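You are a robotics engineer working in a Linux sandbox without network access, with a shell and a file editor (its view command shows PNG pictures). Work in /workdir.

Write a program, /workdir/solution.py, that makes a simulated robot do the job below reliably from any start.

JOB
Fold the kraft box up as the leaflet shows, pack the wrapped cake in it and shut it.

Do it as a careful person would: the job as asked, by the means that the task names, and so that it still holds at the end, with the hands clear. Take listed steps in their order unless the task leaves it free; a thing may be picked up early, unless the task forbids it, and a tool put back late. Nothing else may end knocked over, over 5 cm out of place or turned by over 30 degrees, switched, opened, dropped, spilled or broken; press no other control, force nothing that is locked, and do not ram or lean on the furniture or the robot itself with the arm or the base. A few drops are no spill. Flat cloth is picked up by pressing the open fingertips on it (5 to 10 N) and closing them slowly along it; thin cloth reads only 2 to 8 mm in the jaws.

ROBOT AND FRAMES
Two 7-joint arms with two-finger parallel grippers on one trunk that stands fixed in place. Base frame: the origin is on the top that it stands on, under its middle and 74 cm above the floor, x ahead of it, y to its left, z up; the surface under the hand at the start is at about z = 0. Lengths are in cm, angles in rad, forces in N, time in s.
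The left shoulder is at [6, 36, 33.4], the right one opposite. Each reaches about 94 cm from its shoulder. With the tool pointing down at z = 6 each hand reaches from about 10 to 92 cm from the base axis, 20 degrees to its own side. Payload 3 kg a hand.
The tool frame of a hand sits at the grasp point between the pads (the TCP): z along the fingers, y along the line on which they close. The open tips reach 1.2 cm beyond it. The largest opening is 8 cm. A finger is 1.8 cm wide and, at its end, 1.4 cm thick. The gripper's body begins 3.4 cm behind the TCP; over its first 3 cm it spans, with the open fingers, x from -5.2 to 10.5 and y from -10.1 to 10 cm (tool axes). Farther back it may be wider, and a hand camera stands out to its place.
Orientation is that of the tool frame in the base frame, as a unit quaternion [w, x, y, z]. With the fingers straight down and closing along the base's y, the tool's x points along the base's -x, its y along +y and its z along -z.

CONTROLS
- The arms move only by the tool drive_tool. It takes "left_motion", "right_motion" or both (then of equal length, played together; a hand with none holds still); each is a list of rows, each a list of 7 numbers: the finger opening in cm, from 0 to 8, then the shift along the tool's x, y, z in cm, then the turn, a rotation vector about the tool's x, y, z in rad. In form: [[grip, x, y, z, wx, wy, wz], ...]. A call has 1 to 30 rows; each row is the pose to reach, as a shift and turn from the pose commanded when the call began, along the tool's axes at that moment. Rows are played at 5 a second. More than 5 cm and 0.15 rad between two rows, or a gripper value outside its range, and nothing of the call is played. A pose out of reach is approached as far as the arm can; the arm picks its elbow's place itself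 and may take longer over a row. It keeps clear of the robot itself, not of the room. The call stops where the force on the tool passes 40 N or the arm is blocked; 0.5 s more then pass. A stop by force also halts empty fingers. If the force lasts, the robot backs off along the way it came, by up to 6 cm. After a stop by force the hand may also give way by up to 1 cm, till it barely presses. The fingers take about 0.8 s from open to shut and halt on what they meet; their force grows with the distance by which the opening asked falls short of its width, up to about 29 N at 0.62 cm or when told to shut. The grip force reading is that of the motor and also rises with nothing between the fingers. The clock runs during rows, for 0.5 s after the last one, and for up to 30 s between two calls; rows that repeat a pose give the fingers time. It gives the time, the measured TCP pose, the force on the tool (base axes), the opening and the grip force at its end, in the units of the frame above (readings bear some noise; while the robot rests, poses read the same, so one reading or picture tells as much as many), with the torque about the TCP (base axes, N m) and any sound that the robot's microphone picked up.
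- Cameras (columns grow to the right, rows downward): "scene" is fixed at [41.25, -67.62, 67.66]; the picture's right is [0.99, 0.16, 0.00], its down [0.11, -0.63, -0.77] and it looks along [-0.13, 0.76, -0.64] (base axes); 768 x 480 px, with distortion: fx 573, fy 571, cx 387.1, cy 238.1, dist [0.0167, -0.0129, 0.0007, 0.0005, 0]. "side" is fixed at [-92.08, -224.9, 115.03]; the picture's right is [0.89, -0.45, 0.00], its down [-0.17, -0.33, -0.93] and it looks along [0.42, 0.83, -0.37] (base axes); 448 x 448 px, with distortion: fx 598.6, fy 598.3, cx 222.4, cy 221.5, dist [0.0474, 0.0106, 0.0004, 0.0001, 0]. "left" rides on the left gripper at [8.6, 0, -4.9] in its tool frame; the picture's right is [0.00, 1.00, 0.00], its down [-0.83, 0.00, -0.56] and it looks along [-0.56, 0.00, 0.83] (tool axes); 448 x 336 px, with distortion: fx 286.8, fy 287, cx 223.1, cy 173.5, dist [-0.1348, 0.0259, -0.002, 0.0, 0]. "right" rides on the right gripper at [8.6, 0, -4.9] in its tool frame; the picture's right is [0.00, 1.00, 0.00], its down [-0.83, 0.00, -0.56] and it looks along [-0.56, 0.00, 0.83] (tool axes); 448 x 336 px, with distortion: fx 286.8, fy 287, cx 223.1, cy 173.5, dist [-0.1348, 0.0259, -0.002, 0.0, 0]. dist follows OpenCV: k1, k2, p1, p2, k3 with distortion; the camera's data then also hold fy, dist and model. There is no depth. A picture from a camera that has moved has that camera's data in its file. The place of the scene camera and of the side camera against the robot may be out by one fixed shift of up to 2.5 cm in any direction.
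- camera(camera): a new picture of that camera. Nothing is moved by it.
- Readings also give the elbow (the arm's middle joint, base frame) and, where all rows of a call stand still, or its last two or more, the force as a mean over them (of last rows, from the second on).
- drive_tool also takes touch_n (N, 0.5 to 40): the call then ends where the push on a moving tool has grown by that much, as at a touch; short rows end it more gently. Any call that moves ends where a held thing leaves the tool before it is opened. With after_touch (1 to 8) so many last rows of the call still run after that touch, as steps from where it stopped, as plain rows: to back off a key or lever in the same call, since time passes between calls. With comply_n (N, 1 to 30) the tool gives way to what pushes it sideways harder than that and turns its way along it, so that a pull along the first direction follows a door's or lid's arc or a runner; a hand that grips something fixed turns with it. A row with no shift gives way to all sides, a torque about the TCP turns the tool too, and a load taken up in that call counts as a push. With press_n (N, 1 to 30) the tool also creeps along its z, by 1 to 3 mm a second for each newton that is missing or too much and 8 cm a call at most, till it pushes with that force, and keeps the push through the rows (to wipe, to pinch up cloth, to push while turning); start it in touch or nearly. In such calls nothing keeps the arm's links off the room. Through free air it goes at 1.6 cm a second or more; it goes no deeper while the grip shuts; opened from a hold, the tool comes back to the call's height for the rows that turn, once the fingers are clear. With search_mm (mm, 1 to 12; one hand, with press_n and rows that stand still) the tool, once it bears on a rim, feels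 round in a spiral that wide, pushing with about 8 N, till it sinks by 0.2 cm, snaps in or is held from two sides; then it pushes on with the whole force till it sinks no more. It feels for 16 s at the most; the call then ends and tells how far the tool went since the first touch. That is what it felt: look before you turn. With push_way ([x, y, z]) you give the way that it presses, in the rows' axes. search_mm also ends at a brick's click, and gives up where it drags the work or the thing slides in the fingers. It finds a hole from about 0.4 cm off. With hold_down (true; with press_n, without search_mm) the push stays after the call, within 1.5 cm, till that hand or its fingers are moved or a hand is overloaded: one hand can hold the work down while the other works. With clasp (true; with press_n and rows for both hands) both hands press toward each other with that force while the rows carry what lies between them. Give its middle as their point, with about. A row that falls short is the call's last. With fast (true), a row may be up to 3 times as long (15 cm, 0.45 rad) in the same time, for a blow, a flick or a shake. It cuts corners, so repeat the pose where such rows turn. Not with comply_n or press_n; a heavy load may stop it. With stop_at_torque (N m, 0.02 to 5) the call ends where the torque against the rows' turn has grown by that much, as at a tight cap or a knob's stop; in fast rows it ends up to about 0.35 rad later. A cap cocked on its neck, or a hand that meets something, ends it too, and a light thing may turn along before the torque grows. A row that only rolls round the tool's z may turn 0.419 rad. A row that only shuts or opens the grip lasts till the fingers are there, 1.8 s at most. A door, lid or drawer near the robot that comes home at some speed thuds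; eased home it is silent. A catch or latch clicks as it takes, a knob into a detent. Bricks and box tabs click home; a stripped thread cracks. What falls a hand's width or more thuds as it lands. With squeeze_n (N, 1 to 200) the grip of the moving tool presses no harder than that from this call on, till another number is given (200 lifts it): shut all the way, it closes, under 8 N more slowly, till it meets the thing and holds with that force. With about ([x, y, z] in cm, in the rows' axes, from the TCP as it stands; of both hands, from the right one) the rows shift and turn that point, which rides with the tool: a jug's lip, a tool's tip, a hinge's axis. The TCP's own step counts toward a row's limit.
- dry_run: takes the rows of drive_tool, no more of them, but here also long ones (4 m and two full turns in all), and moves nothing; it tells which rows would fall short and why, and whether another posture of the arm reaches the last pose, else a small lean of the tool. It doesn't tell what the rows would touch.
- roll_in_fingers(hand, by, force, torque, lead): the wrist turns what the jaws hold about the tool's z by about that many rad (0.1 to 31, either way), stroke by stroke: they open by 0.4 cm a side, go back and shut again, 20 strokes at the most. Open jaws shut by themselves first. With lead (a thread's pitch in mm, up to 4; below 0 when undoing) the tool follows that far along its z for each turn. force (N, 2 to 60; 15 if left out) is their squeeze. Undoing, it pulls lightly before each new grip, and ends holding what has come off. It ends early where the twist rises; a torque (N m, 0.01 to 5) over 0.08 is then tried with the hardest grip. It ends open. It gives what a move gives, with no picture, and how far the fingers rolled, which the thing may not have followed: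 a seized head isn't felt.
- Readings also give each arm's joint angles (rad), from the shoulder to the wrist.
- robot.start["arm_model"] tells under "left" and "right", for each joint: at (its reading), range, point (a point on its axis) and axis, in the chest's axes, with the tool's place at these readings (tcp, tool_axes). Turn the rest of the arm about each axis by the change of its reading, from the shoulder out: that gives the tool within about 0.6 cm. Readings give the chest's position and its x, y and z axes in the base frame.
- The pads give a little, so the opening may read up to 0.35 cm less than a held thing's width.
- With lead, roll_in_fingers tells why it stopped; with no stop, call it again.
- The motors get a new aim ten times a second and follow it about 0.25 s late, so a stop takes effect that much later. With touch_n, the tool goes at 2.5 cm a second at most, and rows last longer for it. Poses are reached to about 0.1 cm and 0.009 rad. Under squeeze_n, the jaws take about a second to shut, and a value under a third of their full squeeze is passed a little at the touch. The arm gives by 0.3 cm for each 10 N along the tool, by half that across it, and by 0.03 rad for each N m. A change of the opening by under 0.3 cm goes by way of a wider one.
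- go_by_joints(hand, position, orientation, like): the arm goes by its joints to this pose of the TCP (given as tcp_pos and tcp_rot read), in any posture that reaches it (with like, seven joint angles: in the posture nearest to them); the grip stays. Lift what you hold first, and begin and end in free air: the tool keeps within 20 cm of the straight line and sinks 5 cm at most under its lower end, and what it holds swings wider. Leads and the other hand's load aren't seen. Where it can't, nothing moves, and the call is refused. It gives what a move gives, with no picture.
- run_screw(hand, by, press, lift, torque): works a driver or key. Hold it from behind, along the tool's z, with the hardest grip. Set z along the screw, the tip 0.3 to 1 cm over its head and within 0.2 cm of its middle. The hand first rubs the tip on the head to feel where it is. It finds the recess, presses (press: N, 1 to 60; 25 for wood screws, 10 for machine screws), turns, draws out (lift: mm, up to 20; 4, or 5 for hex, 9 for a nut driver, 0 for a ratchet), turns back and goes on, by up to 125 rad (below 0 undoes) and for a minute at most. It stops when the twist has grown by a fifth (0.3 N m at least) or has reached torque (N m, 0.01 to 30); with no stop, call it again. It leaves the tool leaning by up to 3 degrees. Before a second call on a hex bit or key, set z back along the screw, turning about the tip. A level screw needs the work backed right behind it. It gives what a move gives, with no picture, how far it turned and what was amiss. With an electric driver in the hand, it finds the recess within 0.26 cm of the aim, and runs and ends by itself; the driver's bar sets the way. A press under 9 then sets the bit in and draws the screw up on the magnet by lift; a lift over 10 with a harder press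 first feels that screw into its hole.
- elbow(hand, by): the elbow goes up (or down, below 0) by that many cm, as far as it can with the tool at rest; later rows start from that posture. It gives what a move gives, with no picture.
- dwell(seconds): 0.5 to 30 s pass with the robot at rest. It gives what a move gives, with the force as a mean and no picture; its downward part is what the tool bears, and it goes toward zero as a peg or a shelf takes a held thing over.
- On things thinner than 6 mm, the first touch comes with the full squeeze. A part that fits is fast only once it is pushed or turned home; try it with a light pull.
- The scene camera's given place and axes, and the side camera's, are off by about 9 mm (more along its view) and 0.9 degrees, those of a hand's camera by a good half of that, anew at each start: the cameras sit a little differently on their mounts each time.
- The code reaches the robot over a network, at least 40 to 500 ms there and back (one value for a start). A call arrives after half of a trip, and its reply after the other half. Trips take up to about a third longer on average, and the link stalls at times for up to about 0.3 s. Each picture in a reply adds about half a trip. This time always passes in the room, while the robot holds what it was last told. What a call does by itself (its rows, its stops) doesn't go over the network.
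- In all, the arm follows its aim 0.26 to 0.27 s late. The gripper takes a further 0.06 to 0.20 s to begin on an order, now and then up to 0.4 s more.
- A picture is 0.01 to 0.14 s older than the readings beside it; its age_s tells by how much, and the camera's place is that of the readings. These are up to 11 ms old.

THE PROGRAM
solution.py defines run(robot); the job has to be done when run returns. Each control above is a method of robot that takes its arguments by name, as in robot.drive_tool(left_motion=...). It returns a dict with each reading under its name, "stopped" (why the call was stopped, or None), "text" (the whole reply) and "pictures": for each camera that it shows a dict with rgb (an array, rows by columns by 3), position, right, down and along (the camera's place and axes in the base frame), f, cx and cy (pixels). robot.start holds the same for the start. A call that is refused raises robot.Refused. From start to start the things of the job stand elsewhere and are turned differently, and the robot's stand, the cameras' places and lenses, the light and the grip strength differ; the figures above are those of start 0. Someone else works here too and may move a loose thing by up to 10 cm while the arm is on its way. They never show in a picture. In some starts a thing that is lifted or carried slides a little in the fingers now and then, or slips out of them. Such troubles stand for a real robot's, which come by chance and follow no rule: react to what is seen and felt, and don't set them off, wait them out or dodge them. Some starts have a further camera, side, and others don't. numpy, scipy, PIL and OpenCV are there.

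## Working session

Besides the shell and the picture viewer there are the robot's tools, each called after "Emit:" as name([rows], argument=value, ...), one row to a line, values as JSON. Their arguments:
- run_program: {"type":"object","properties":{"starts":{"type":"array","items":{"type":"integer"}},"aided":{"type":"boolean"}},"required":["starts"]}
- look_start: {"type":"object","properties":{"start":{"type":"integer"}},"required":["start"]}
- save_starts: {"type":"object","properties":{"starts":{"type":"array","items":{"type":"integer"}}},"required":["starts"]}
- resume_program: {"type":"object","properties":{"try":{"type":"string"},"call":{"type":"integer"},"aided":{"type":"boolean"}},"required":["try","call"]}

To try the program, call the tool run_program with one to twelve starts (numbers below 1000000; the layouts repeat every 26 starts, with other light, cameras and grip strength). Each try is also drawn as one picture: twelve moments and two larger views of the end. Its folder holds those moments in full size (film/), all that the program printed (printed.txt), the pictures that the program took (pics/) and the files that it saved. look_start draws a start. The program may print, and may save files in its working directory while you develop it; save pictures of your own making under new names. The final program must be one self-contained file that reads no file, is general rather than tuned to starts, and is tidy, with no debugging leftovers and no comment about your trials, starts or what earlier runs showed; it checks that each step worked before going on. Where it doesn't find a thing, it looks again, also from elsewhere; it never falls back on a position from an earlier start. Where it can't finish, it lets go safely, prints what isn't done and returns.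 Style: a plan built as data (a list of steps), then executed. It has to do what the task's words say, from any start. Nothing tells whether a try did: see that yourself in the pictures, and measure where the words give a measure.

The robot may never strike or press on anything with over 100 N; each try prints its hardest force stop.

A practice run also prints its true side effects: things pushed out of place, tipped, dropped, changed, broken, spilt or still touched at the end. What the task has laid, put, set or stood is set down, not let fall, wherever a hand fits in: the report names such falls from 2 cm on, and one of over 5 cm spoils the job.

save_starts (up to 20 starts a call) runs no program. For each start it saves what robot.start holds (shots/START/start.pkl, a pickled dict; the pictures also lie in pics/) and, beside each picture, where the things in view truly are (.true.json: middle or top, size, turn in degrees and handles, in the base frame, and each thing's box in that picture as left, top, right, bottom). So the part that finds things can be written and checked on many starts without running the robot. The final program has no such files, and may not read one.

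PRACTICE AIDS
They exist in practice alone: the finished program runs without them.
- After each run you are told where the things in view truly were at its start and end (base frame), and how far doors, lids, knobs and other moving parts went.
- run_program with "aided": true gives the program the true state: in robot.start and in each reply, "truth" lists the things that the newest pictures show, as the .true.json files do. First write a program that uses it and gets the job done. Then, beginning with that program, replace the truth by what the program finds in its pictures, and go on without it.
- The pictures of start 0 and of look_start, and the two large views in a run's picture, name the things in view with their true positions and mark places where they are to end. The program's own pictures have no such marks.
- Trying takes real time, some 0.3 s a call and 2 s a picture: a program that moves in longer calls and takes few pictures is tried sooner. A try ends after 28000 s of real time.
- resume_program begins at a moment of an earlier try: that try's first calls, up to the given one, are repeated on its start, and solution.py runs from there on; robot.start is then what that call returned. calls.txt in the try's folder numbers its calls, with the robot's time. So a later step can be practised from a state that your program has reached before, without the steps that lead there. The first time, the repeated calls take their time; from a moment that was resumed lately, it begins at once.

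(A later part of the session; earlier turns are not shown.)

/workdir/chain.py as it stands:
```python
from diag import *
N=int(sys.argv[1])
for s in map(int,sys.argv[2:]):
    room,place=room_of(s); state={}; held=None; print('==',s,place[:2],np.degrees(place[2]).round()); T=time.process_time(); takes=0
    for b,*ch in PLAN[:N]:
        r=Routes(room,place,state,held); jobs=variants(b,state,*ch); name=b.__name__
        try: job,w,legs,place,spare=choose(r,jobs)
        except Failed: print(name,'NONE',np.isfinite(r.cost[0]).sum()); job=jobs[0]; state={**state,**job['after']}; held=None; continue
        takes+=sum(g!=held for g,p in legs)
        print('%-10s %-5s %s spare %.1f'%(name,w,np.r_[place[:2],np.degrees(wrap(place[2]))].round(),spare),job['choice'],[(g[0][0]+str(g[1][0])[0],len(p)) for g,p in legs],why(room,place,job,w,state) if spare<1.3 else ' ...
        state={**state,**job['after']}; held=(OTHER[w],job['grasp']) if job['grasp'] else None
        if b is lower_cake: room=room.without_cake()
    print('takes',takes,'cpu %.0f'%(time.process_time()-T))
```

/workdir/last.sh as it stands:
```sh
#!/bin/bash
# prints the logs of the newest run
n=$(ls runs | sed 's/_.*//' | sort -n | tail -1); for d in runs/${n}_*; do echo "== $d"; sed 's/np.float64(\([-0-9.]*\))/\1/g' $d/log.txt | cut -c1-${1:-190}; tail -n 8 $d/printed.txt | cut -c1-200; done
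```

Emit:
run_program(starts=[26,27,28,30,31,32,36,40,42,45,47,50], aided=true)

```text
start 26: the program ran to its end; ended at 74 s after 38 calls; force stops 0; side effects: none; picture: runs/061_start26/film.png
truly, at the start (base frame, cm): kraft box middle [13.4, 13.0, 0.1], turned -93.0 degrees; wrapped cake middle [21.4, -25.2, 2.7], turned 12.0 degrees; kraft box inside top [13.8, 13.0, 0.2], turned -93.0 degrees; box leaflet middle [60.4, 10.8, 13.3], turned -88.0 degrees; kraft box left lid wing middle [33.2, 22.5, 0.1], turned to 0.0 degrees (shut 90.0, open 0.0); kraft box tuck flap middle [41.9, 11.6, 0.1], turned to -0.0 degrees (shut 90.0, open 0.0); kraft box lid middle [32.6, 12.0, 0.1], turned to -0.0 degrees (shut 90.0, open 0.0); kraft box left back ear middle [23.4, 23.6, 0.1], turned to 0.0 degrees (shut 90.0, open 0.0); kraft box right lid wing middle [32.2, 1.5, 0.1], turned to 0.0 degrees (shut 90.0, open 0.0); kraft box back wall middle [23.1, 12.5, 0.1], turned to -0.0 degrees (shut 90.0, open 0.0); kraft box left inner wall middle [14.3, 32.8, 0.1], turned to 0.0 degrees (shut 90.0, open 0.0)
truly, at the end (base frame, cm): kraft box middle [13.4, 13.0, 0.1], turned -93.0 degrees; wrapped cake middle [21.4, -25.2, 2.7], turned 12.0 degrees; kraft box inside top [13.8, 13.0, 0.2], turned -93.0 degrees; cake tray middle [21.4, -25.2, 0.6], turned 12.0 degrees; kraft box right inner wall middle [12.4, -6.8, 0.1], turned to 0.0 degrees (shut 90.0, open 0.0); kraft box right wall top middle [12.6, -3.0, 0.1], turned to 0.0 degrees (shut 90.0, open 0.0); kraft box right lid wing middle [32.2, 1.5, 0.1], turned to 0.0 degrees (shut 90.0, open 0.0); kraft box right back ear middle [22.3, 1.4, 0.1], turned to 0.0 degrees (shut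 90.0, open 0.0); yellow t-shirt middle [30.0, -59.3, 1.1]; kraft box right outer wall middle [12.8, 0.8, 0.1], turned to 0.0 degrees (shut 90.0, open 0.0); kraft box left inner wall middle [14.3, 32.8, 0.1], turned to 0.0 degrees (shut 90.0, open 0.0); kraft box left lid wing middle [33.2, 22.5, 0.1], turned to 0.0 degrees (shut 90.0, open 0.0); kraft box left back ear middle [23.4, 23.6, 0.1], turned to 0.0 degrees (shut 90.0, open 0.0); kraft box left wall top middle [14.1, 29.0, 0.1], turned to 0.0 degrees (shut 90.0, open 0.0)
truly, parts that move: kraft box left lid wing turns from 90 (shut) to 0 (open) degrees: 0 at the start, 0 to 0 on the way, 0 at the end; kraft box tuck flap turns from 90 (shut) to 0 (open) degrees: -0 at the start, -0 to -0 on the way, -0 at the end; kraft box lid turns from 90 (shut) to 0 (open) degrees: -0 at the start, -0 to -0 on the way, -0 at the end; kraft box left back ear turns from 90 (shut) to 0 (open) degrees: 0 at the start, 0 to 0 on the way, 0 at the end; kraft box right lid wing turns from 90 (shut) to 0 (open) degrees: 0 at the start, 0 to 0 on the way, 0 at the end; kraft box back wall turns from 90 (shut) to 0 (open) degrees: -0 at the start, -0 to -0 on the way, -0 at the end; kraft box left inner wall turns from 90 (shut) to 0 (open) degrees: 0 at the start, 0 to 0 on the way, 0 at the end; kraft box left wall top turns from 90 (shut) to 0 (open) degrees: 0 at the start, 0 to 0 on the way, 0 at the end

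start 27: the program ran to its end; ended at 78 s after 39 calls; force stops 0; side effects: none; picture: runs/061_start27/film.png
truly, at the start (base frame, cm): kraft box middle [18.3, -20.4, 0.1], turned -99.0 degrees; wrapped cake middle [15.3, -58.3, 2.7], turned 89.0 degrees; kraft box inside top [18.7, -20.4, 0.2], turned -99.0 degrees; box leaflet middle [57.8, -8.9, 13.3], turned -77.0 degrees; red t-shirt middle [9.0, -89.3, 1.1]; kraft box left lid wing middle [39.1, -13.1, 0.1], turned to 0.0 degrees (shut 90.0, open 0.0); cake tray middle [15.3, -58.3, 0.6], turned 89.0 degrees; kraft box tuck flap middle [46.5, -25.0, 0.1], turned to -0.0 degrees (shut 90.0, open 0.0); kraft box left back ear middle [29.5, -11.0, 0.1], turned to 0.0 degrees (shut 90.0, open 0.0); yellow t-shirt middle [30.0, -89.3, 1.1]; kraft box lid middle [37.3, -23.5, 0.1], turned to -0.0 degrees (shut 90.0, open 0.0); kraft box left inner wall middle [21.4, -0.8, 0.1], turned to 0.0 degrees (shut 90.0, open 0.0); kraft box back wall middle [27.8, -21.9, 0.1], turned to -0.0 degrees (shut 90.0, open 0.0); kraft box left wall top middle [20.8, -4.6, 0.1], turned to 0.0 degrees (shut 90.0, open 0.0); kraft box left outer wall middle [20.2, -8.3, 0.1], turned to -0.0 degrees (shut 90.0, open 0.0); kraft box right lid wing middle [35.7, -33.8, 0.1], turned to 0.0 degrees (shut 90.0, open 0.0)
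truly, at the end (base frame, cm): kraft box middle [18.3, -20.4, 0.1], turned -99.0 degrees; wrapped cake middle [15.3, -58.3, 2.7], turned 89.0 degrees; kraft box inside top [18.7, -20.4, 0.2], turned -99.0 degrees; cake tray middle [15.3, -58.3, 0.6], turned 89.0 degrees; kraft box right inner wall middle [15.1, -39.9, 0.1], turned to 0.0 degrees (shut 90.0, open 0.0); kraft box right wall top middle [15.7, -36.2, 0.1], turned to 0.0 degrees (shut 90.0, open 0.0); kraft box right back ear middle [25.9, -32.8, 0.1], turned to 0.0 degrees (shut 90.0, open 0.0); kraft box right outer wall middle [16.3, -32.4, 0.1], turned to 0.0 degrees (shut 90.0, open 0.0); kraft box right lid wing middle [35.7, -33.8, 0.1], turned to 0.0 degrees (shut 90.0, open 0.0); yellow t-shirt middle [30.0, -89.3, 1.1]; kraft box right front ear middle [7.1, -29.8, 0.1], turned to -0.0 degrees (shut 90.0, open 0.0); red t-shirt middle [9.0, -89.3, 1.1]
truly, parts that move: kraft box left lid wing turns from 90 (shut) to 0 (open) degrees: 0 at the start, 0 to 0 on the way, 0 at the end; kraft box tuck flap turns from 90 (shut) to 0 (open) degrees: -0 at the start, -0 to -0 on the way, -0 at the end; kraft box left back ear turns from 90 (shut) to 0 (open) degrees: 0 at the start, 0 to 0 on the way, 0 at the end; kraft box lid turns from 90 (shut) to 0 (open) degrees: -0 at the start, -0 to -0 on the way, -0 at the end; kraft box left inner wall turns from 90 (shut) to 0 (open) degrees: 0 at the start, 0 to 0 on the way, 0 at the end; kraft box back wall turns from 90 (shut) to 0 (open) degrees: -0 at the start, -0 to -0 on the way, -0 at the end; kraft box left wall top turns from 90 (shut) to 0 (open) degrees: 0 at the start, 0 to 0 on the way, 0 at the end; kraft box left outer wall turns from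 90 (shut) to 0 (open) degrees: -0 at the start, -0 to -0 on the way, -0 at the end

start 28: the program ran to its end; ended at 80 s after 41 calls; force stops 0; side effects: none; picture: runs/061_start28/film.png
truly, at the start (base frame, cm): kraft box middle [11.3, -17.8, 0.1], turned 115.0 degrees; wrapped cake middle [11.5, 18.1, 2.7], turned 95.0 degrees; kraft box inside top [10.9, -18.0, 0.2], turned 115.0 degrees
truly, at the end (base frame, cm): kraft box middle [11.3, -17.8, 0.1], turned 115.0 degrees; wrapped cake middle [11.5, 18.1, 2.7], turned 95.0 degrees; kraft box inside top [10.9, -18.0, 0.2], turned 115.0 degrees; cake tray middle [11.5, 18.1, 0.6], turned 95.0 degrees; kraft box right front ear middle [15.3, -3.8, 0.1], turned to -0.0 degrees (shut 90.0, open 0.0); kraft box right inner wall middle [3.0, 0.2, 0.1], turned to 0.0 degrees (shut 90.0, open 0.0); kraft box right wall top middle [4.6, -3.3, 0.1], turned to 0.0 degrees (shut 90.0, open 0.0); kraft box right outer wall middle [6.2, -6.7, 0.1], turned to 0.0 degrees (shut 90.0, open 0.0); kraft box left inner wall middle [19.5, -35.9, 0.1], turned to 0.0 degrees (shut 90.0, open 0.0); kraft box left wall top middle [17.9, -32.4, 0.1], turned to 0.0 degrees (shut 90.0, open 0.0); kraft box front wall middle [20.1, -13.8, 0.1], turned to 0.0 degrees (shut 90.0, open 0.0); kraft box left outer wall middle [16.3, -28.9, 0.1], turned to -0.0 degrees (shut 90.0, open 0.0); kraft box left front ear middle [24.5, -24.0, 0.1], turned to -0.0 degrees (shut 90.0, open 0.0)
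truly, parts that move: kraft box left inner wall turns from 90 (shut) to 0 (open) degrees: 0 at the start, 0 to 0 on the way, 0 at the end; kraft box left wall top turns from 90 (shut) to 0 (open) degrees: 0 at the start, 0 to 0 on the way, 0 at the end; kraft box left outer wall turns from 90 (shut) to 0 (open) degrees: -0 at the start, -0 to -0 on the way, -0 at the end; kraft box left front ear turns from 90 (shut) to 0 (open) degrees: -0 at the start, -0 to -0 on the way, -0 at the end; kraft box right inner wall turns from 90 (shut) to 0 (open) degrees: 0 at the start, 0 to 0 on the way, 0 at the end; kraft box right wall top turns from 90 (shut) to 0 (open) degrees: 0 at the start, 0 to 0 on the way, 0 at the end; kraft box right front ear turns from 90 (shut) to 0 (open) degrees: -0 at the start, -0 to -0 on the way, -0 at the end; kraft box right outer wall turns from 90 (shut) to 0 (open) degrees: 0 at the start, 0 to 0 on the way, 0 at the end

start 30: the program ran to its end; ended at 70 s after 40 calls; force stops 0; side effects: none; picture: runs/061_start30/film.png
truly, at the start (base frame, cm): kraft box middle [13.6, -17.1, 0.1], turned 62.0 degrees; wrapped cake middle [6.4, 18.5, 2.7], turned 79.0 degrees; kraft box inside top [13.3, -16.9, 0.2], turned 62.0 degrees; kraft box left front ear middle [16.7, -31.4, 0.1], turned to -0.0 degrees (shut 90.0, open 0.0); kraft box front wall middle [22.1, -21.7, 0.1], turned to 0.0 degrees (shut 90.0, open 0.0); kraft box right front ear middle [27.3, -11.9, 0.1], turned to -0.0 degrees (shut 90.0, open 0.0); kraft box left outer wall middle [7.8, -27.8, 0.1], turned to -0.0 degrees (shut 90.0, open 0.0); kraft box right outer wall middle [19.4, -6.3, 0.1], turned to 0.0 degrees (shut 90.0, open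 0.0)
truly, at the end (base frame, cm): kraft box middle [13.6, -17.1, 0.1], turned 62.0 degrees; wrapped cake middle [6.4, 18.5, 2.7], turned 79.0 degrees; kraft box inside top [13.3, -16.9, 0.2], turned 62.0 degrees; cake tray middle [6.4, 18.5, 0.6], turned 79.0 degrees; kraft box right lid wing middle [1.6, 1.4, 0.1], turned to 0.0 degrees (shut 90.0, open 0.0); kraft box right inner wall middle [23.0, 0.3, 0.1], turned to 0.0 degrees (shut 90.0, open 0.0); kraft box right back ear middle [10.5, -2.8, 0.1], turned to 0.0 degrees (shut 90.0, open 0.0); kraft box right wall top middle [21.2, -3.0, 0.1], turned to 0.0 degrees (shut 90.0, open 0.0); kraft box right outer wall middle [19.4, -6.3, 0.1], turned to 0.0 degrees (shut 90.0, open 0.0); kraft box lid middle [-3.4, -7.9, 0.1], turned to -0.0 degrees (shut 90.0, open 0.0); kraft box back wall middle [5.1, -12.4, 0.1], turned to -0.0 degrees (shut 90.0, open 0.0); kraft box tuck flap middle [-11.5, -3.5, 0.1], turned to -0.0 degrees (shut 90.0, open 0.0); kraft box right front ear middle [27.3, -11.9, 0.1], turned to -0.0 degrees (shut 90.0, open 0.0); kraft box left front ear middle [16.7, -31.4, 0.1], turned to -0.0 degrees (shut 90.0, open 0.0)
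truly, parts that move: kraft box left front ear turns from 90 (shut) to 0 (open) degrees: -0 at the start, -0 to -0 on the way, -0 at the end; kraft box front wall turns from 90 (shut) to 0 (open) degrees: 0 at the start, 0 to 0 on the way, 0 at the end; kraft box right front ear turns from 90 (shut) to 0 (open) degrees: -0 at the start, -0 to -0 on the way, -0 at the end; kraft box left outer wall turns from 90 (shut) to 0 (open) degrees: -0 at the start, -0 to -0 on the way, -0 at the end; kraft box right outer wall turns from 90 (shut) to 0 (open) degrees: 0 at the start, 0 to 0 on the way, 0 at the end; kraft box right lid wing turns from 90 (shut) to 0 (open) degrees: 0 at the start, 0 to 0 on the way, 0 at the end; kraft box right back ear turns from 90 (shut) to 0 (open) degrees: 0 at the start, 0 to 0 on the way, 0 at the end; kraft box right inner wall turns from 90 (shut) to 0 (open) degrees: 0 at the start, 0 to 0 on the way, 0 at the end

start 31: the program ran to its end; ended at 75 s after 41 calls; force stops 0; side effects: none; picture: runs/061_start31/film.png
truly, at the start (base frame, cm): kraft box middle [13.3, 17.0, 0.1], turned 72.0 degrees; wrapped cake middle [15.7, 59.2, 2.7], turned -117.0 degrees; kraft box inside top [12.9, 17.2, 0.2], turned 72.0 degrees; red t-shirt middle [16.0, 84.3, 1.1]; yellow t-shirt middle [-5.0, 84.3, 1.1]; cake tray middle [15.7, 59.2, 0.6], turned -117.0 degrees
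truly, at the end (base frame, cm): kraft box middle [13.3, 17.0, 0.1], turned 72.0 degrees; wrapped cake middle [15.7, 59.2, 2.7], turned -117.0 degrees; kraft box inside top [12.9, 17.2, 0.2], turned 72.0 degrees; cake tray middle [15.7, 59.2, 0.6], turned -117.0 degrees; kraft box right inner wall middle [19.4, 35.9, 0.1], turned to 0.0 degrees (shut 90.0, open 0.0); red t-shirt middle [16.0, 84.3, 1.1]; kraft box right wall top middle [18.2, 32.3, 0.1], turned to 0.0 degrees (shut 90.0, open 0.0); kraft box right outer wall middle [17.1, 28.6, 0.1], turned to 0.0 degrees (shut 90.0, open 0.0); kraft box right back ear middle [7.6, 30.5, 0.1], turned to 0.0 degrees (shut 90.0, open 0.0); kraft box right front ear middle [25.8, 24.6, 0.1], turned to -0.0 degrees (shut 90.0, open 0.0)
truly, parts that move: kraft box right inner wall turns from 90 (shut) to 0 (open) degrees: 0 at the start, 0 to 0 on the way, 0 at the end; kraft box right wall top turns from 90 (shut) to 0 (open) degrees: 0 at the start, 0 to 0 on the way, 0 at the end; kraft box right front ear turns from 90 (shut) to 0 (open) degrees: -0 at the start, -0 to -0 on the way, -0 at the end; kraft box right outer wall turns from 90 (shut) to 0 (open) degrees: 0 at the start, 0 to 0 on the way, 0 at the end; kraft box back wall turns from 90 (shut) to 0 (open) degrees: -0 at the start, -0 to -0 on the way, -0 at the end; kraft box left back ear turns from 90 (shut) to 0 (open) degrees: 0 at the start, 0 to 0 on the way, 0 at the end; kraft box left outer wall turns from 90 (shut) to 0 (open) degrees: -0 at the start, -0 to -0 on the way, -0 at the end; kraft box left wall top turns from 90 (shut) to 0 (open) degrees: 0 at the start, 0 to 0 on the way, 0 at the end

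start 32: the program ran to its end; ended at 73 s after 41 calls; force stops 0; side effects: none; picture: runs/061_start32/film.png
truly, at the start (base frame, cm): kraft box middle [9.5, 19.4, 0.1], turned 60.0 degrees; wrapped cake middle [12.0, 62.5, 2.7], turned -174.0 degrees; kraft box inside top [9.2, 19.6, 0.2], turned 60.0 degrees; cake tray middle [12.0, 62.5, 0.6], turned -174.0 degrees; red t-shirt middle [16.0, 94.3, 1.1]; yellow t-shirt middle [-5.0, 94.3, 1.1]
truly, at the end (base frame, cm): kraft box middle [9.5, 19.4, 0.1], turned 60.0 degrees; wrapped cake middle [12.0, 62.5, 2.7], turned -174.0 degrees; kraft box inside top [9.2, 19.6, 0.2], turned 60.0 degrees; cake tray middle [12.0, 62.5, 0.6], turned -174.0 degrees; kraft box right inner wall middle [19.4, 36.6, 0.1], turned to 0.0 degrees (shut 90.0, open 0.0); kraft box right wall top middle [17.5, 33.3, 0.1], turned to 0.0 degrees (shut 90.0, open 0.0); red t-shirt middle [16.0, 94.3, 1.1]; kraft box right outer wall middle [15.6, 30.0, 0.1], turned to 0.0 degrees (shut 90.0, open 0.0)
truly, parts that move: kraft box right inner wall turns from 90 (shut) to 0 (open) degrees: 0 at the start, 0 to 0 on the way, 0 at the end; kraft box right wall top turns from 90 (shut) to 0 (open) degrees: 0 at the start, 0 to 0 on the way, 0 at the end; kraft box right outer wall turns from 90 (shut) to 0 (open) degrees: 0 at the start, 0 to 0 on the way, 0 at the end; kraft box right front ear turns from 90 (shut) to 0 (open) degrees: -0 at the start, -0 to -0 on the way, -0 at the end; kraft box left outer wall turns from 90 (shut) to 0 (open) degrees: -0 at the start, -0 to -0 on the way, -0 at the end; kraft box left front ear turns from 90 (shut) to 0 (open) degrees: -0 at the start, -0 to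 -0 on the way, -0 at the end; kraft box left wall top turns from 90 (shut) to 0 (open) degrees: 0 at the start, 0 to 0 on the way, 0 at the end; kraft box front wall turns from 90 (shut) to 0 (open) degrees: 0 at the start, 0 to 0 on the way, 0 at the end

start 36: the program ran to its end; ended at 78 s after 40 calls; force stops 0; side effects: none; picture: runs/061_start36/film.png
truly, at the start (base frame, cm): kraft box middle [9.9, -14.8, 0.1], turned 87.0 degrees; wrapped cake middle [0.3, 20.0, 2.7], turned -116.0 degrees; kraft box inside top [9.5, -14.7, 0.2], turned 87.0 degrees
truly, at the end (base frame, cm): kraft box middle [9.9, -14.8, 0.1], turned 87.0 degrees; wrapped cake middle [0.3, 20.0, 2.7], turned -116.0 degrees; kraft box inside top [9.5, -14.7, 0.2], turned 87.0 degrees; cake tray middle [0.3, 20.0, 0.6], turned -116.0 degrees; kraft box right inner wall middle [10.8, 5.0, 0.1], turned to 0.0 degrees (shut 90.0, open 0.0); kraft box right wall top middle [10.6, 1.2, 0.1], turned to 0.0 degrees (shut 90.0, open 0.0); kraft box right outer wall middle [10.4, -2.6, 0.1], turned to 0.0 degrees (shut 90.0, open 0.0); kraft box right back ear middle [0.8, -3.3, 0.1], turned to 0.0 degrees (shut 90.0, open 0.0); kraft box right lid wing middle [-9.0, -3.4, 0.1], turned to 0.0 degrees (shut 90.0, open 0.0); kraft box right front ear middle [19.9, -4.1, 0.1], turned to -0.0 degrees (shut 90.0, open 0.0); kraft box back wall middle [0.2, -14.3, 0.1], turned to -0.0 degrees (shut 90.0, open 0.0); kraft box lid middle [-9.4, -13.9, 0.1], turned to -0.0 degrees (shut 90.0, open 0.0); kraft box left front ear middle [18.9, -26.3, 0.1], turned to -0.0 degrees (shut 90.0, open 0.0); kraft box front wall middle [19.5, -15.2, 0.1], turned to 0.0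 degrees (shut 90.0, open 0.0); kraft box left inner wall middle [9.0, -34.6, 0.1], turned to 0.0 degrees (shut 90.0, open 0.0)
truly, parts that move: kraft box left front ear turns from 90 (shut) to 0 (open) degrees: -0 at the start, -0 to -0 on the way, -0 at the end; kraft box left inner wall turns from 90 (shut) to 0 (open) degrees: 0 at the start, 0 to 0 on the way, 0 at the end; kraft box right inner wall turns from 90 (shut) to 0 (open) degrees: 0 at the start, 0 to 0 on the way, 0 at the end; kraft box right wall top turns from 90 (shut) to 0 (open) degrees: 0 at the start, 0 to 0 on the way, 0 at the end; kraft box right outer wall turns from 90 (shut) to 0 (open) degrees: 0 at the start, 0 to 0 on the way, 0 at the end; kraft box right back ear turns from 90 (shut) to 0 (open) degrees: 0 at the start, 0 to 0 on the way, 0 at the end; kraft box right front ear turns from 90 (shut) to 0 (open) degrees: -0 at the start, -0 to -0 on the way, -0 at the end; kraft box back wall turns from 90 (shut) to 0 (open) degrees: -0 at the start, -0 to -0 on the way, -0 at the end

start 40: the program ran to its end; ended at 6 s after 4 calls; force stops 0; side effects: none; picture: runs/061_start40/film.png
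truly, at the start (base frame, cm): kraft box middle [10.5, 17.8, 0.1], turned -57.0 degrees; wrapped cake middle [15.6, -18.3, 2.7], turned 125.0 degrees; kraft box inside top [10.9, 18.0, 0.2], turned -57.0 degrees; box leaflet middle [54.1, 15.6, 13.3], turned -86.0 degrees; kraft box tuck flap middle [34.5, 33.3, 0.1], turned to -0.0 degrees (shut 90.0, open 0.0); kraft box left lid wing middle [21.1, 37.1, 0.1], turned to 0.0 degrees (shut 90.0, open 0.0); kraft box lid middle [26.7, 28.2, 0.1], turned to -0.0 degrees (shut 90.0, open 0.0); kraft box right lid wing middle [32.5, 19.5, 0.1], turned to 0.0 degrees (shut 90.0, open 0.0)
truly, at the end (base frame, cm): kraft box middle [10.5, 17.8, 0.1], turned -57.0 degrees; wrapped cake middle [15.6, -18.3, 2.7], turned 125.0 degrees; kraft box inside top [10.9, 18.0, 0.2], turned -57.0 degrees; kraft box tuck flap middle [34.5, 33.3, 0.1], turned to -0.0 degrees (shut 90.0, open 0.0); kraft box left lid wing middle [21.1, 37.1, 0.1], turned to 0.0 degrees (shut 90.0, open 0.0); kraft box lid middle [26.7, 28.2, 0.1], turned to -0.0 degrees (shut 90.0, open 0.0); kraft box left back ear middle [12.6, 32.3, 0.1], turned to 0.0 degrees (shut 90.0, open 0.0)
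truly, parts that move: kraft box tuck flap turns from 90 (shut) to 0 (open) degrees: -0 at the start, -0 to -0 on the way, -0 at the end; kraft box left lid wing turns from 90 (shut) to 0 (open) degrees: 0 at the start, 0 to 0 on the way, 0 at the end; kraft box lid turns from 90 (shut) to 0 (open) degrees: -0 at the start, -0 to -0 on the way, -0 at the end; kraft box right lid wing turns from 90 (shut) to 0 (open) degrees: 0 at the start, 0 to 0 on the way, 0 at the end; kraft box left back ear turns from 90 (shut) to 0 (open) degrees: 0 at the start, 0 to 0 on the way, 0 at the end

start 42: the program ran to its end; ended at 76 s after 40 calls; force stops 0; side effects: none; picture: runs/061_start42/film.png
truly, at the start (base frame, cm): kraft box middle [12.8, 15.9, 0.1], turned -79.0 degrees; wrapped cake middle [20.6, -29.4, 2.7], turned 15.0 degrees; kraft box inside top [13.2, 15.9, 0.2], turned -79.0 degrees; box leaflet middle [56.9, 21.3, 13.3], turned -80.0 degrees; kraft box right lid wing middle [33.9, 9.4, 0.1], turned to 0.0 degrees (shut 90.0, open 0.0); kraft box tuck flap middle [40.8, 21.5, 0.1], turned to -0.0 degrees (shut 90.0, open 0.0); kraft box left lid wing middle [29.8, 30.0, 0.1], turned to 0.0 degrees (shut 90.0, open 0.0); kraft box lid middle [31.7, 19.6, 0.1], turned to -0.0 degrees (shut 90.0, open 0.0); kraft box right back ear middle [24.4, 6.9, 0.1], turned to 0.0 degrees (shut 90.0, open 0.0); kraft box left back ear middle [20.0, 28.6, 0.1], turned to 0.0 degrees (shut 90.0, open 0.0)
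truly, at the end (base frame, cm): kraft box middle [12.8, 15.9, 0.1], turned -79.0 degrees; wrapped cake middle [20.6, -29.4, 2.7], turned 15.0 degrees; kraft box inside top [13.2, 15.9, 0.2], turned -79.0 degrees; cake tray middle [20.6, -29.4, 0.6], turned 15.0 degrees; yellow t-shirt middle [30.0, -59.3, 1.1]; kraft box left lid wing middle [29.8, 30.0, 0.1], turned to 0.0 degrees (shut 90.0, open 0.0); kraft box right inner wall middle [16.7, -3.6, 0.1], turned to 0.0 degrees (shut 90.0, open 0.0); kraft box left back ear middle [20.0, 28.6, 0.1], turned to 0.0 degrees (shut 90.0, open 0.0); red t-shirt middle [9.0, -59.3, 1.1]; kraft box right wall top middle [16.0, 0.1, 0.1], turned to 0.0 degrees (shut 90.0, open 0.0); kraft box left inner wall middle [8.9, 35.3, 0.1], turned to 0.0 degrees (shut 90.0, open 0.0)
truly, parts that move: kraft box right lid wing turns from 90 (shut) to 0 (open) degrees: 0 at the start, 0 to 0 on the way, 0 at the end; kraft box tuck flap turns from 90 (shut) to 0 (open) degrees: -0 at the start, -0 to -0 on the way, -0 at the end; kraft box left lid wing turns from 90 (shut) to 0 (open) degrees: 0 at the start, 0 to 0 on the way, 0 at the end; kraft box lid turns from 90 (shut) to 0 (open) degrees: -0 at the start, -0 to -0 on the way, -0 at the end; kraft box right back ear turns from 90 (shut) to 0 (open) degrees: 0 at the start, 0 to 0 on the way, 0 at the end; kraft box left back ear turns from 90 (shut) to 0 (open) degrees: 0 at the start, 0 to 0 on the way, 0 at the end; kraft box left inner wall turns from 90 (shut) to 0 (open) degrees: 0 at the start, 0 to 0 on the way, 0 at the end; kraft box front wall turns from 90 (shut) to 0 (open) degrees: 0 at the start, 0 to 0 on the way, 0 at the end

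start 45: the program ran to its end; ended at 46 s after 27 calls; force stops 0; side effects: none; picture: runs/061_start45/film.png
truly, at the start (base frame, cm): kraft box middle [12.6, -16.9, 0.1], turned 56.0 degrees; wrapped cake middle [20.5, 22.7, 2.7], turned 5.0 degrees; kraft box inside top [12.2, -16.7, 0.2], turned 56.0 degrees; kraft box left front ear middle [14.4, -31.5, 0.1], turned to -0.0 degrees (shut 90.0, open 0.0); kraft box front wall middle [20.6, -22.3, 0.1], turned to 0.0 degrees (shut 90.0, open 0.0)
truly, at the end (base frame, cm): kraft box middle [12.6, -16.9, 0.1], turned 56.0 degrees; wrapped cake middle [20.5, 22.7, 2.7], turned 5.0 degrees; kraft box inside top [12.2, -16.7, 0.2], turned 56.0 degrees; kraft box back wall middle [4.5, -11.5, 0.1], turned to -0.0 degrees (shut 90.0, open 0.0); kraft box right back ear middle [10.8, -2.4, 0.1], turned to 0.0 degrees (shut 90.0, open 0.0); kraft box right lid wing middle [2.3, 2.6, 0.1], turned to 0.0 degrees (shut 90.0, open 0.0); kraft box lid middle [-3.5, -6.2, 0.1], turned to -0.0 degrees (shut 90.0, open 0.0); kraft box right outer wall middle [19.4, -6.8, 0.1], turned to 0.0 degrees (shut 90.0, open 0.0); kraft box right wall top middle [21.5, -3.6, 0.1], turned to 0.0 degrees (shut 90.0, open 0.0); kraft box left back ear middle [-1.5, -20.9, 0.1], turned to 0.0 degrees (shut 90.0, open 0.0); kraft box left lid wing middle [-9.4, -14.9, 0.1], turned to 0.0 degrees (shut 90.0, open 0.0); kraft box tuck flap middle [-11.2, -1.1, 0.1], turned to -0.0 degrees (shut 90.0, open 0.0); kraft box right inner wall middle [23.6, -0.5, 0.1], turned to 0.0 degrees (shut 90.0, open 0.0); kraft box left outer wall middle [5.8, -27.1, 0.1], turned to -0.0 degrees (shut 90.0, open 0.0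); kraft box right front ear middle [26.7, -13.0, 0.1], turned to -0.0 degrees (shut 90.0, open 0.0); kraft box front wall middle [20.6, -22.3, 0.1], turned to 0.0 degrees (shut 90.0, open 0.0)
truly, parts that move: kraft box left front ear turns from 90 (shut) to 0 (open) degrees: -0 at the start, -0 to -0 on the way, -0 at the end; kraft box front wall turns from 90 (shut) to 0 (open) degrees: 0 at the start, 0 to 0 on the way, 0 at the end; kraft box right lid wing turns from 90 (shut) to 0 (open) degrees: 0 at the start, 0 to 0 on the way, 0 at the end; kraft box right back ear turns from 90 (shut) to 0 (open) degrees: 0 at the start, 0 to 0 on the way, 0 at the end; kraft box right inner wall turns from 90 (shut) to 0 (open) degrees: 0 at the start, 0 to 0 on the way, 0 at the end; kraft box back wall turns from 90 (shut) to 0 (open) degrees: -0 at the start, -0 to -0 on the way, -0 at the end; kraft box left back ear turns from 90 (shut) to 0 (open) degrees: 0 at the start, 0 to 0 on the way, 0 at the end; kraft box left outer wall turns from 90 (shut) to 0 (open) degrees: -0 at the start, -0 to -0 on the way, -0 at the end

start 47: the program ran to its end; ended at 64 s after 39 calls; force stops 0; side effects: none; picture: runs/061_start47/film.png
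truly, at the start (base frame, cm): kraft box middle [16.6, 16.6, 0.1], turned -82.0 degrees; wrapped cake middle [15.8, -23.0, 2.7], turned 86.0 degrees; kraft box inside top [17.0, 16.7, 0.2], turned -82.0 degrees; box leaflet middle [58.8, 9.3, 13.3], turned -90.0 degrees; kraft box right lid wing middle [37.3, 9.1, 0.1], turned to 0.0 degrees (shut 90.0, open 0.0); kraft box tuck flap middle [44.8, 20.8, 0.1], turned to -0.0 degrees (shut 90.0, open 0.0); kraft box left lid wing middle [34.2, 29.9, 0.1], turned to 0.0 degrees (shut 90.0, open 0.0); kraft box right back ear middle [27.7, 7.1, 0.1], turned to 0.0 degrees (shut 90.0, open 0.0); kraft box lid middle [35.7, 19.5, 0.1], turned to -0.0 degrees (shut 90.0, open 0.0); kraft box left back ear middle [24.4, 29.0, 0.1], turned to 0.0 degrees (shut 90.0, open 0.0); kraft box right inner wall middle [19.5, -3.0, 0.1], turned to 0.0 degrees (shut 90.0, open 0.0); kraft box right wall top middle [18.9, 0.8, 0.1], turned to 0.0 degrees (shut 90.0, open 0.0); kraft box back wall middle [26.2, 18.1, 0.1], turned to -0.0 degrees (shut 90.0, open 0.0)
truly, at the end (base frame, cm): kraft box middle [16.6, 16.6, 0.1], turned -82.0 degrees; wrapped cake middle [15.8, -23.0, 2.7], turned 86.0 degrees; kraft box inside top [17.0, 16.7, 0.2], turned -82.0 degrees; cake tray middle [15.8, -23.0, 0.6], turned 86.0 degrees; kraft box right inner wall middle [19.5, -3.0, 0.1], turned to 0.0 degrees (shut 90.0, open 0.0); kraft box right wall top middle [18.9, 0.8, 0.1], turned to 0.0 degrees (shut 90.0, open 0.0); kraft box right outer wall middle [18.4, 4.6, 0.1], turned to 0.0 degrees (shut 90.0, open 0.0); kraft box left lid wing middle [34.2, 29.9, 0.1], turned to 0.0 degrees (shut 90.0, open 0.0); kraft box left back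 ear middle [24.4, 29.0, 0.1], turned to 0.0 degrees (shut 90.0, open 0.0); kraft box right back ear middle [27.7, 7.1, 0.1], turned to 0.0 degrees (shut 90.0, open 0.0); kraft box right front ear middle [8.8, 4.3, 0.1], turned to -0.0 degrees (shut 90.0, open 0.0); kraft box left inner wall middle [13.7, 36.2, 0.1], turned to 0.0 degrees (shut 90.0, open 0.0); kraft box left wall top middle [14.2, 32.5, 0.1], turned to 0.0 degrees (shut 90.0, open 0.0); kraft box left outer wall middle [14.8, 28.7, 0.1], turned to -0.0 degrees (shut 90.0, open 0.0)
truly, parts that move: kraft box right lid wing turns from 90 (shut) to 0 (open) degrees: 0 at the start, 0 to 0 on the way, 0 at the end; kraft box tuck flap turns from 90 (shut) to 0 (open) degrees: -0 at the start, -0 to -0 on the way, -0 at the end; kraft box left lid wing turns from 90 (shut) to 0 (open) degrees: 0 at the start, 0 to 0 on the way, 0 at the end; kraft box right back ear turns from 90 (shut) to 0 (open) degrees: 0 at the start, 0 to 0 on the way, 0 at the end; kraft box lid turns from 90 (shut) to 0 (open) degrees: -0 at the start, -0 to -0 on the way, -0 at the end; kraft box left back ear turns from 90 (shut) to 0 (open) degrees: 0 at the start, 0 to 0 on the way, 0 at the end; kraft box right inner wall turns from 90 (shut) to 0 (open) degrees: 0 at the start, 0 to 0 on the way, 0 at the end; kraft box right wall top turns from 90 (shut) to 0 (open) degrees: 0 at the start, 0 to 0 on the way, 0 at the end

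start 50: the program ran to its end; ended at 9 s after 5 calls; force stops 0; side effects: none; picture: runs/061_start50/film.png
truly, at the start (base frame, cm): kraft box middle [2.2, 19.7, 0.1], turned -118.0 degrees; wrapped cake middle [1.3, -17.2, 2.7], turned 12.0 degrees; kraft box inside top [2.5, 19.6, 0.2], turned -118.0 degrees; box leaflet middle [46.6, 12.3, 13.3], turned -86.0 degrees; kraft box tuck flap middle [27.2, 6.1, 0.1], turned to -0.0 degrees (shut 90.0, open 0.0); kraft box left lid wing middle [24.2, 19.7, 0.1], turned to 0.0 degrees (shut 90.0, open 0.0); kraft box lid middle [19.1, 10.5, 0.1], turned to -0.0 degrees (shut 90.0, open 0.0); kraft box left inner wall middle [11.6, 37.2, 0.1], turned to 0.0 degrees (shut 90.0, open 0.0); kraft box left back ear middle [15.8, 24.9, 0.1], turned to 0.0 degrees (shut 90.0, open 0.0); kraft box right lid wing middle [14.2, 1.3, 0.1], turned to 0.0 degrees (shut 90.0, open 0.0)
truly, at the end (base frame, cm): kraft box middle [2.2, 19.7, 0.1], turned -118.0 degrees; wrapped cake middle [1.3, -17.2, 2.7], turned 12.0 degrees; kraft box inside top [2.5, 19.6, 0.2], turned -118.0 degrees; yellow t-shirt middle [15.0, -54.3, 1.1]
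truly, parts that move: kraft box tuck flap turns from 90 (shut) to 0 (open) degrees: -0 at the start, -0 to -0 on the way, -0 at the end; kraft box left lid wing turns from 90 (shut) to 0 (open) degrees: 0 at the start, 0 to 0 on the way, 0 at the end; kraft box lid turns from 90 (shut) to 0 (open) degrees: -0 at the start, -0 to -0 on the way, -0 at the end; kraft box left inner wall turns from 90 (shut) to 0 (open) degrees: 0 at the start, 0 to 0 on the way, 0 at the end; kraft box left back ear turns from 90 (shut) to 0 (open) degrees: 0 at the start, 0 to 0 on the way, 0 at the end; kraft box right lid wing turns from 90 (shut) to 0 (open) degrees: 0 at the start, 0 to 0 on the way, 0 at the end
```

```bash
cd /workdir && ./last.sh | grep -v "score [0-9]" | head -60
```

```text
== runs/061_start26
== runs/061_start27
== runs/061_start28
   travel left stops 1 score -0.2
== runs/061_start30
== runs/061_start31
   travel right stops 0 score -0.2
   jump refused it found no way there; nothing moved
== runs/061_start32
   travel right stops 1 score -0.2
   jump refused it found no way there; nothing moved
== runs/061_start36
   jump refused it found no way there; nothing moved
   jump refused it found no way there; nothing moved
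== runs/061_start40
   !! the right wrist leant on something, up to 70 N
   !! stopped (right hand): the arm was blocked; the commanded pose is now the measured one
FAILED an arm was stopped on its way
== runs/061_start42
== runs/061_start45
   travel left stops 0 score -0.1
   jump refused it found no way there; nothing moved
   !! left hand out of reach, approached as far as the arm can: row 4 (row 4: the arm would meet the robot's body; short by 2.1 cm and 0.0 rad)
FAILED a hand was stopped on its way
== runs/061_start47
== runs/061_start50
   !! the left wrist leant on something, up to 96 N
   !! stopped (left hand): the arm was blocked (hand on something outside); the commanded pose is now the measured one
FAILED an arm was stopped on its way
```

```bash
cd /workdir && ls && wc -l src/*.py && cat chain_all.txt | tail -40 && ps aux | grep -c chain.py
```

```text
chain.py
chain_all.txt
ck_174.pkl
diag.py
e1.py
e2.py
e3.py
e4.py
e5.py
e6.py
ed.py
f1.txt
f2.txt
feas.py
feas1.py
feas2.py
geo.py
kin.py
last.sh
lay.pkl
lay.py
lib0.py
lib1.py
log.txt
mk.py
mk2.py
motions.pkl
pics
pl.py
q1.py
q10.py
q2.py
q3.py
q4.py
q5.py
q6.py
q7.py
q8.py
q9.py
runs
shots
show.sh
solution.py
src
src_old8
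src_old9
start0
summ.py
t1.py
t2.py
t3.py
t_a.py
t_b.py
t_c.py
t_d.py
t_s.py
vis.py
  148 src/a_geo.py
  112 src/b_arm.py
  307 src/c_ops.py
  219 src/d_plan.py
   94 src/e_rig.py
   36 src/f_see.py
  313 src/g_run.py
   60 src/x_dev.py
 1289 total
roll_side  right [ 25.   6. -46.] spare 3.0 ((0, 0, -1), 1, 1) [('lt', 5)] 
roll_side  right [ 27.  12. 134.] spare 1.3 ((0, 0, -1), -1, 1) [('lt', 35)] 
lower_cake right [ 25.  14. 154.] spare 2.3 (1,) [('lt', 6)] 
fold_wing  right [ 25.  14. 154.] spare 1.6 ((1, 25, -1), -1, -1) [('lt', 1)] 
fold_wing  left  [  25.   22. -136.] spare 1.6 ((-1, 25, 1), 1, -1) [('lt', 1), ('rf', 16), ('rt', 1)] 
shut_lid   right [  25.    8. -136.] spare 2.3 (1,) [('rt', 1), ('rf', 11)] 
takes 7 cpu 50
== 9 [18.1  8.8] -59.0
lift_flap  left  [ 18.   9. -59.] spare 2.3 ('tuck', -4, 1, 50, 1, 25) [] 
lift_flap  right [ 26.  23. -39.] spare 2.0 ('front', 4, 1, 0, 1, 25) [('lt', 13)] 
raise_walls right [ 26.  23. -29.] spare 2.5 ((1, 25, -1), -3.5, 1) [('lt', 3)] 
turn_ear   right [ 26.  19. -59.] spare 2.7 ((1, 25, -1), 'front', 1, 1) [('lt', 8)] 
turn_ear   right [ 26.   9. -49.] spare 2.4 ((1, 25, -1), 'front', -1, -1) [('lt', 8)] 
turn_ear   right [ 18.   3. -49.] spare 1.7 ((1, 25, -1), 'back', -1, -1) [('lt', 8)] 
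turn_ear   right [ 18.   5. -59.] spare 2.5 ((-1, 25, 1), 'back', 1, 1) [('lt', 4), ('lt', 1)] 
roll_side  right [ 26.  19. -89.] spare 1.8 ((-1, 25, 1), 1, 1) [('lt', 14)] 
roll_side  left  [  24.    9. -139.] spare 2.2 ((0, 0, 1), -1, -1) [('lt', 3), ('rt', 13)] 
lower_cake left  [  24.    9. -139.] spare 2.4 (1,) [('rt', 1)] 
fold_wing  left  [  22.   11. -139.] spare 1.6 ((1, 25, 1), -1, -1) [('rf', 3), ('rt', 1)] 
fold_wing  left  [  26.   17. -139.] spare 1.6 ((-1, 25, -1), 1, -1) [('rt', 1), ('rf', 6), ('rt', 1)] 
shut_lid   right [  26.    9. -159.] spare 2.4 (1,) [('rt', 1), ('rf', 8)] 
takes 9 cpu 48
== 10 [  9.9 -14.8] 87.0
lift_flap  right [ 18. -17.  87.] spare 1.6 ('front', 4, 1, 50, -1, 10) [('l0', 7)] 
lift_flap  left  [ 12. -11. -33.] spare 0.9 ('tuck', 4, 1, 0, 1, 10) [('lf', 33)] {'work swing': 0.9, 'arms': 1.5, 'table': 1.7}
raise_walls left  [  20.  -17. -133.] spare 1.5 ((-1, 25, -1), -3.5, -1) [('rt', 4), ('rt', 27)] 
turn_ear   left  [  20.  -17. -123.] spare 2.5 ((-1, 25, -1), 'front', -1, 1) [('rt', 3)] 
turn_ear   left  [  20.   -7. -103.] spare 2.8 ((-1, 25, -1), 'back', 1, -1) [('rt', 9)] 
turn_ear   left  [  20.   -7. -103.] spare 3.4 ((1, 25, 1), 'back', -1, 1) [('rt', 1), ('rt', 1)] 
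turn_ear   left  [  22.   -7. -113.] spare 1.0 ((1, 25, 1), 'front', 1, -1) [('rt', 4)] {'work body22': 1.0, 'table': 1.1, 'work body19': 1.6, 'work q7': 1.9}
roll_side  left  [  18.   -7. -143.] spare 3.6 ((-1, 25, -1), -1, -1) [('rt', 3), ('rt', 6)] 
roll_side  right [ 18.  -5. -33.] spare 2.2 ((1, 25, -1), 1, 1) [('rt', 7), ('lt', 16)] 
lower_cake left  [ 18.  -5. -33.] spare 3.9 (1,) [('lt', 1)] 
fold_wing  right [ 18.  -7. -43.] spare 1.6 ((-1, 25, 1), 1, -1) [('lf', 4), ('lt', 1)] 
fold_wing  left  [  20.    9. -133.] spare 1.6 ((1, 25, 1), -1, -1) [('lt', 1), ('lf', 13), ('rf', 18), ('rt', 1)] 
shut_lid   right [  20.   -3. -133.] spare 2.1 (1,) [('rt', 1), ('rf', 10)] 
takes 13 cpu 35
== 11 [  8.7 -18.4] 98.0
lift_flap  right [ 17. -18.  98.] spare 2.4 ('front', 4, 1, -50, -1, 25) [('l0', 7)] 
lift_flap  right [  21.  -20. -162.] spare 1.4 ('tuck', -4, 1, 0, 1, 25) [('lf', 20)] 
2
```

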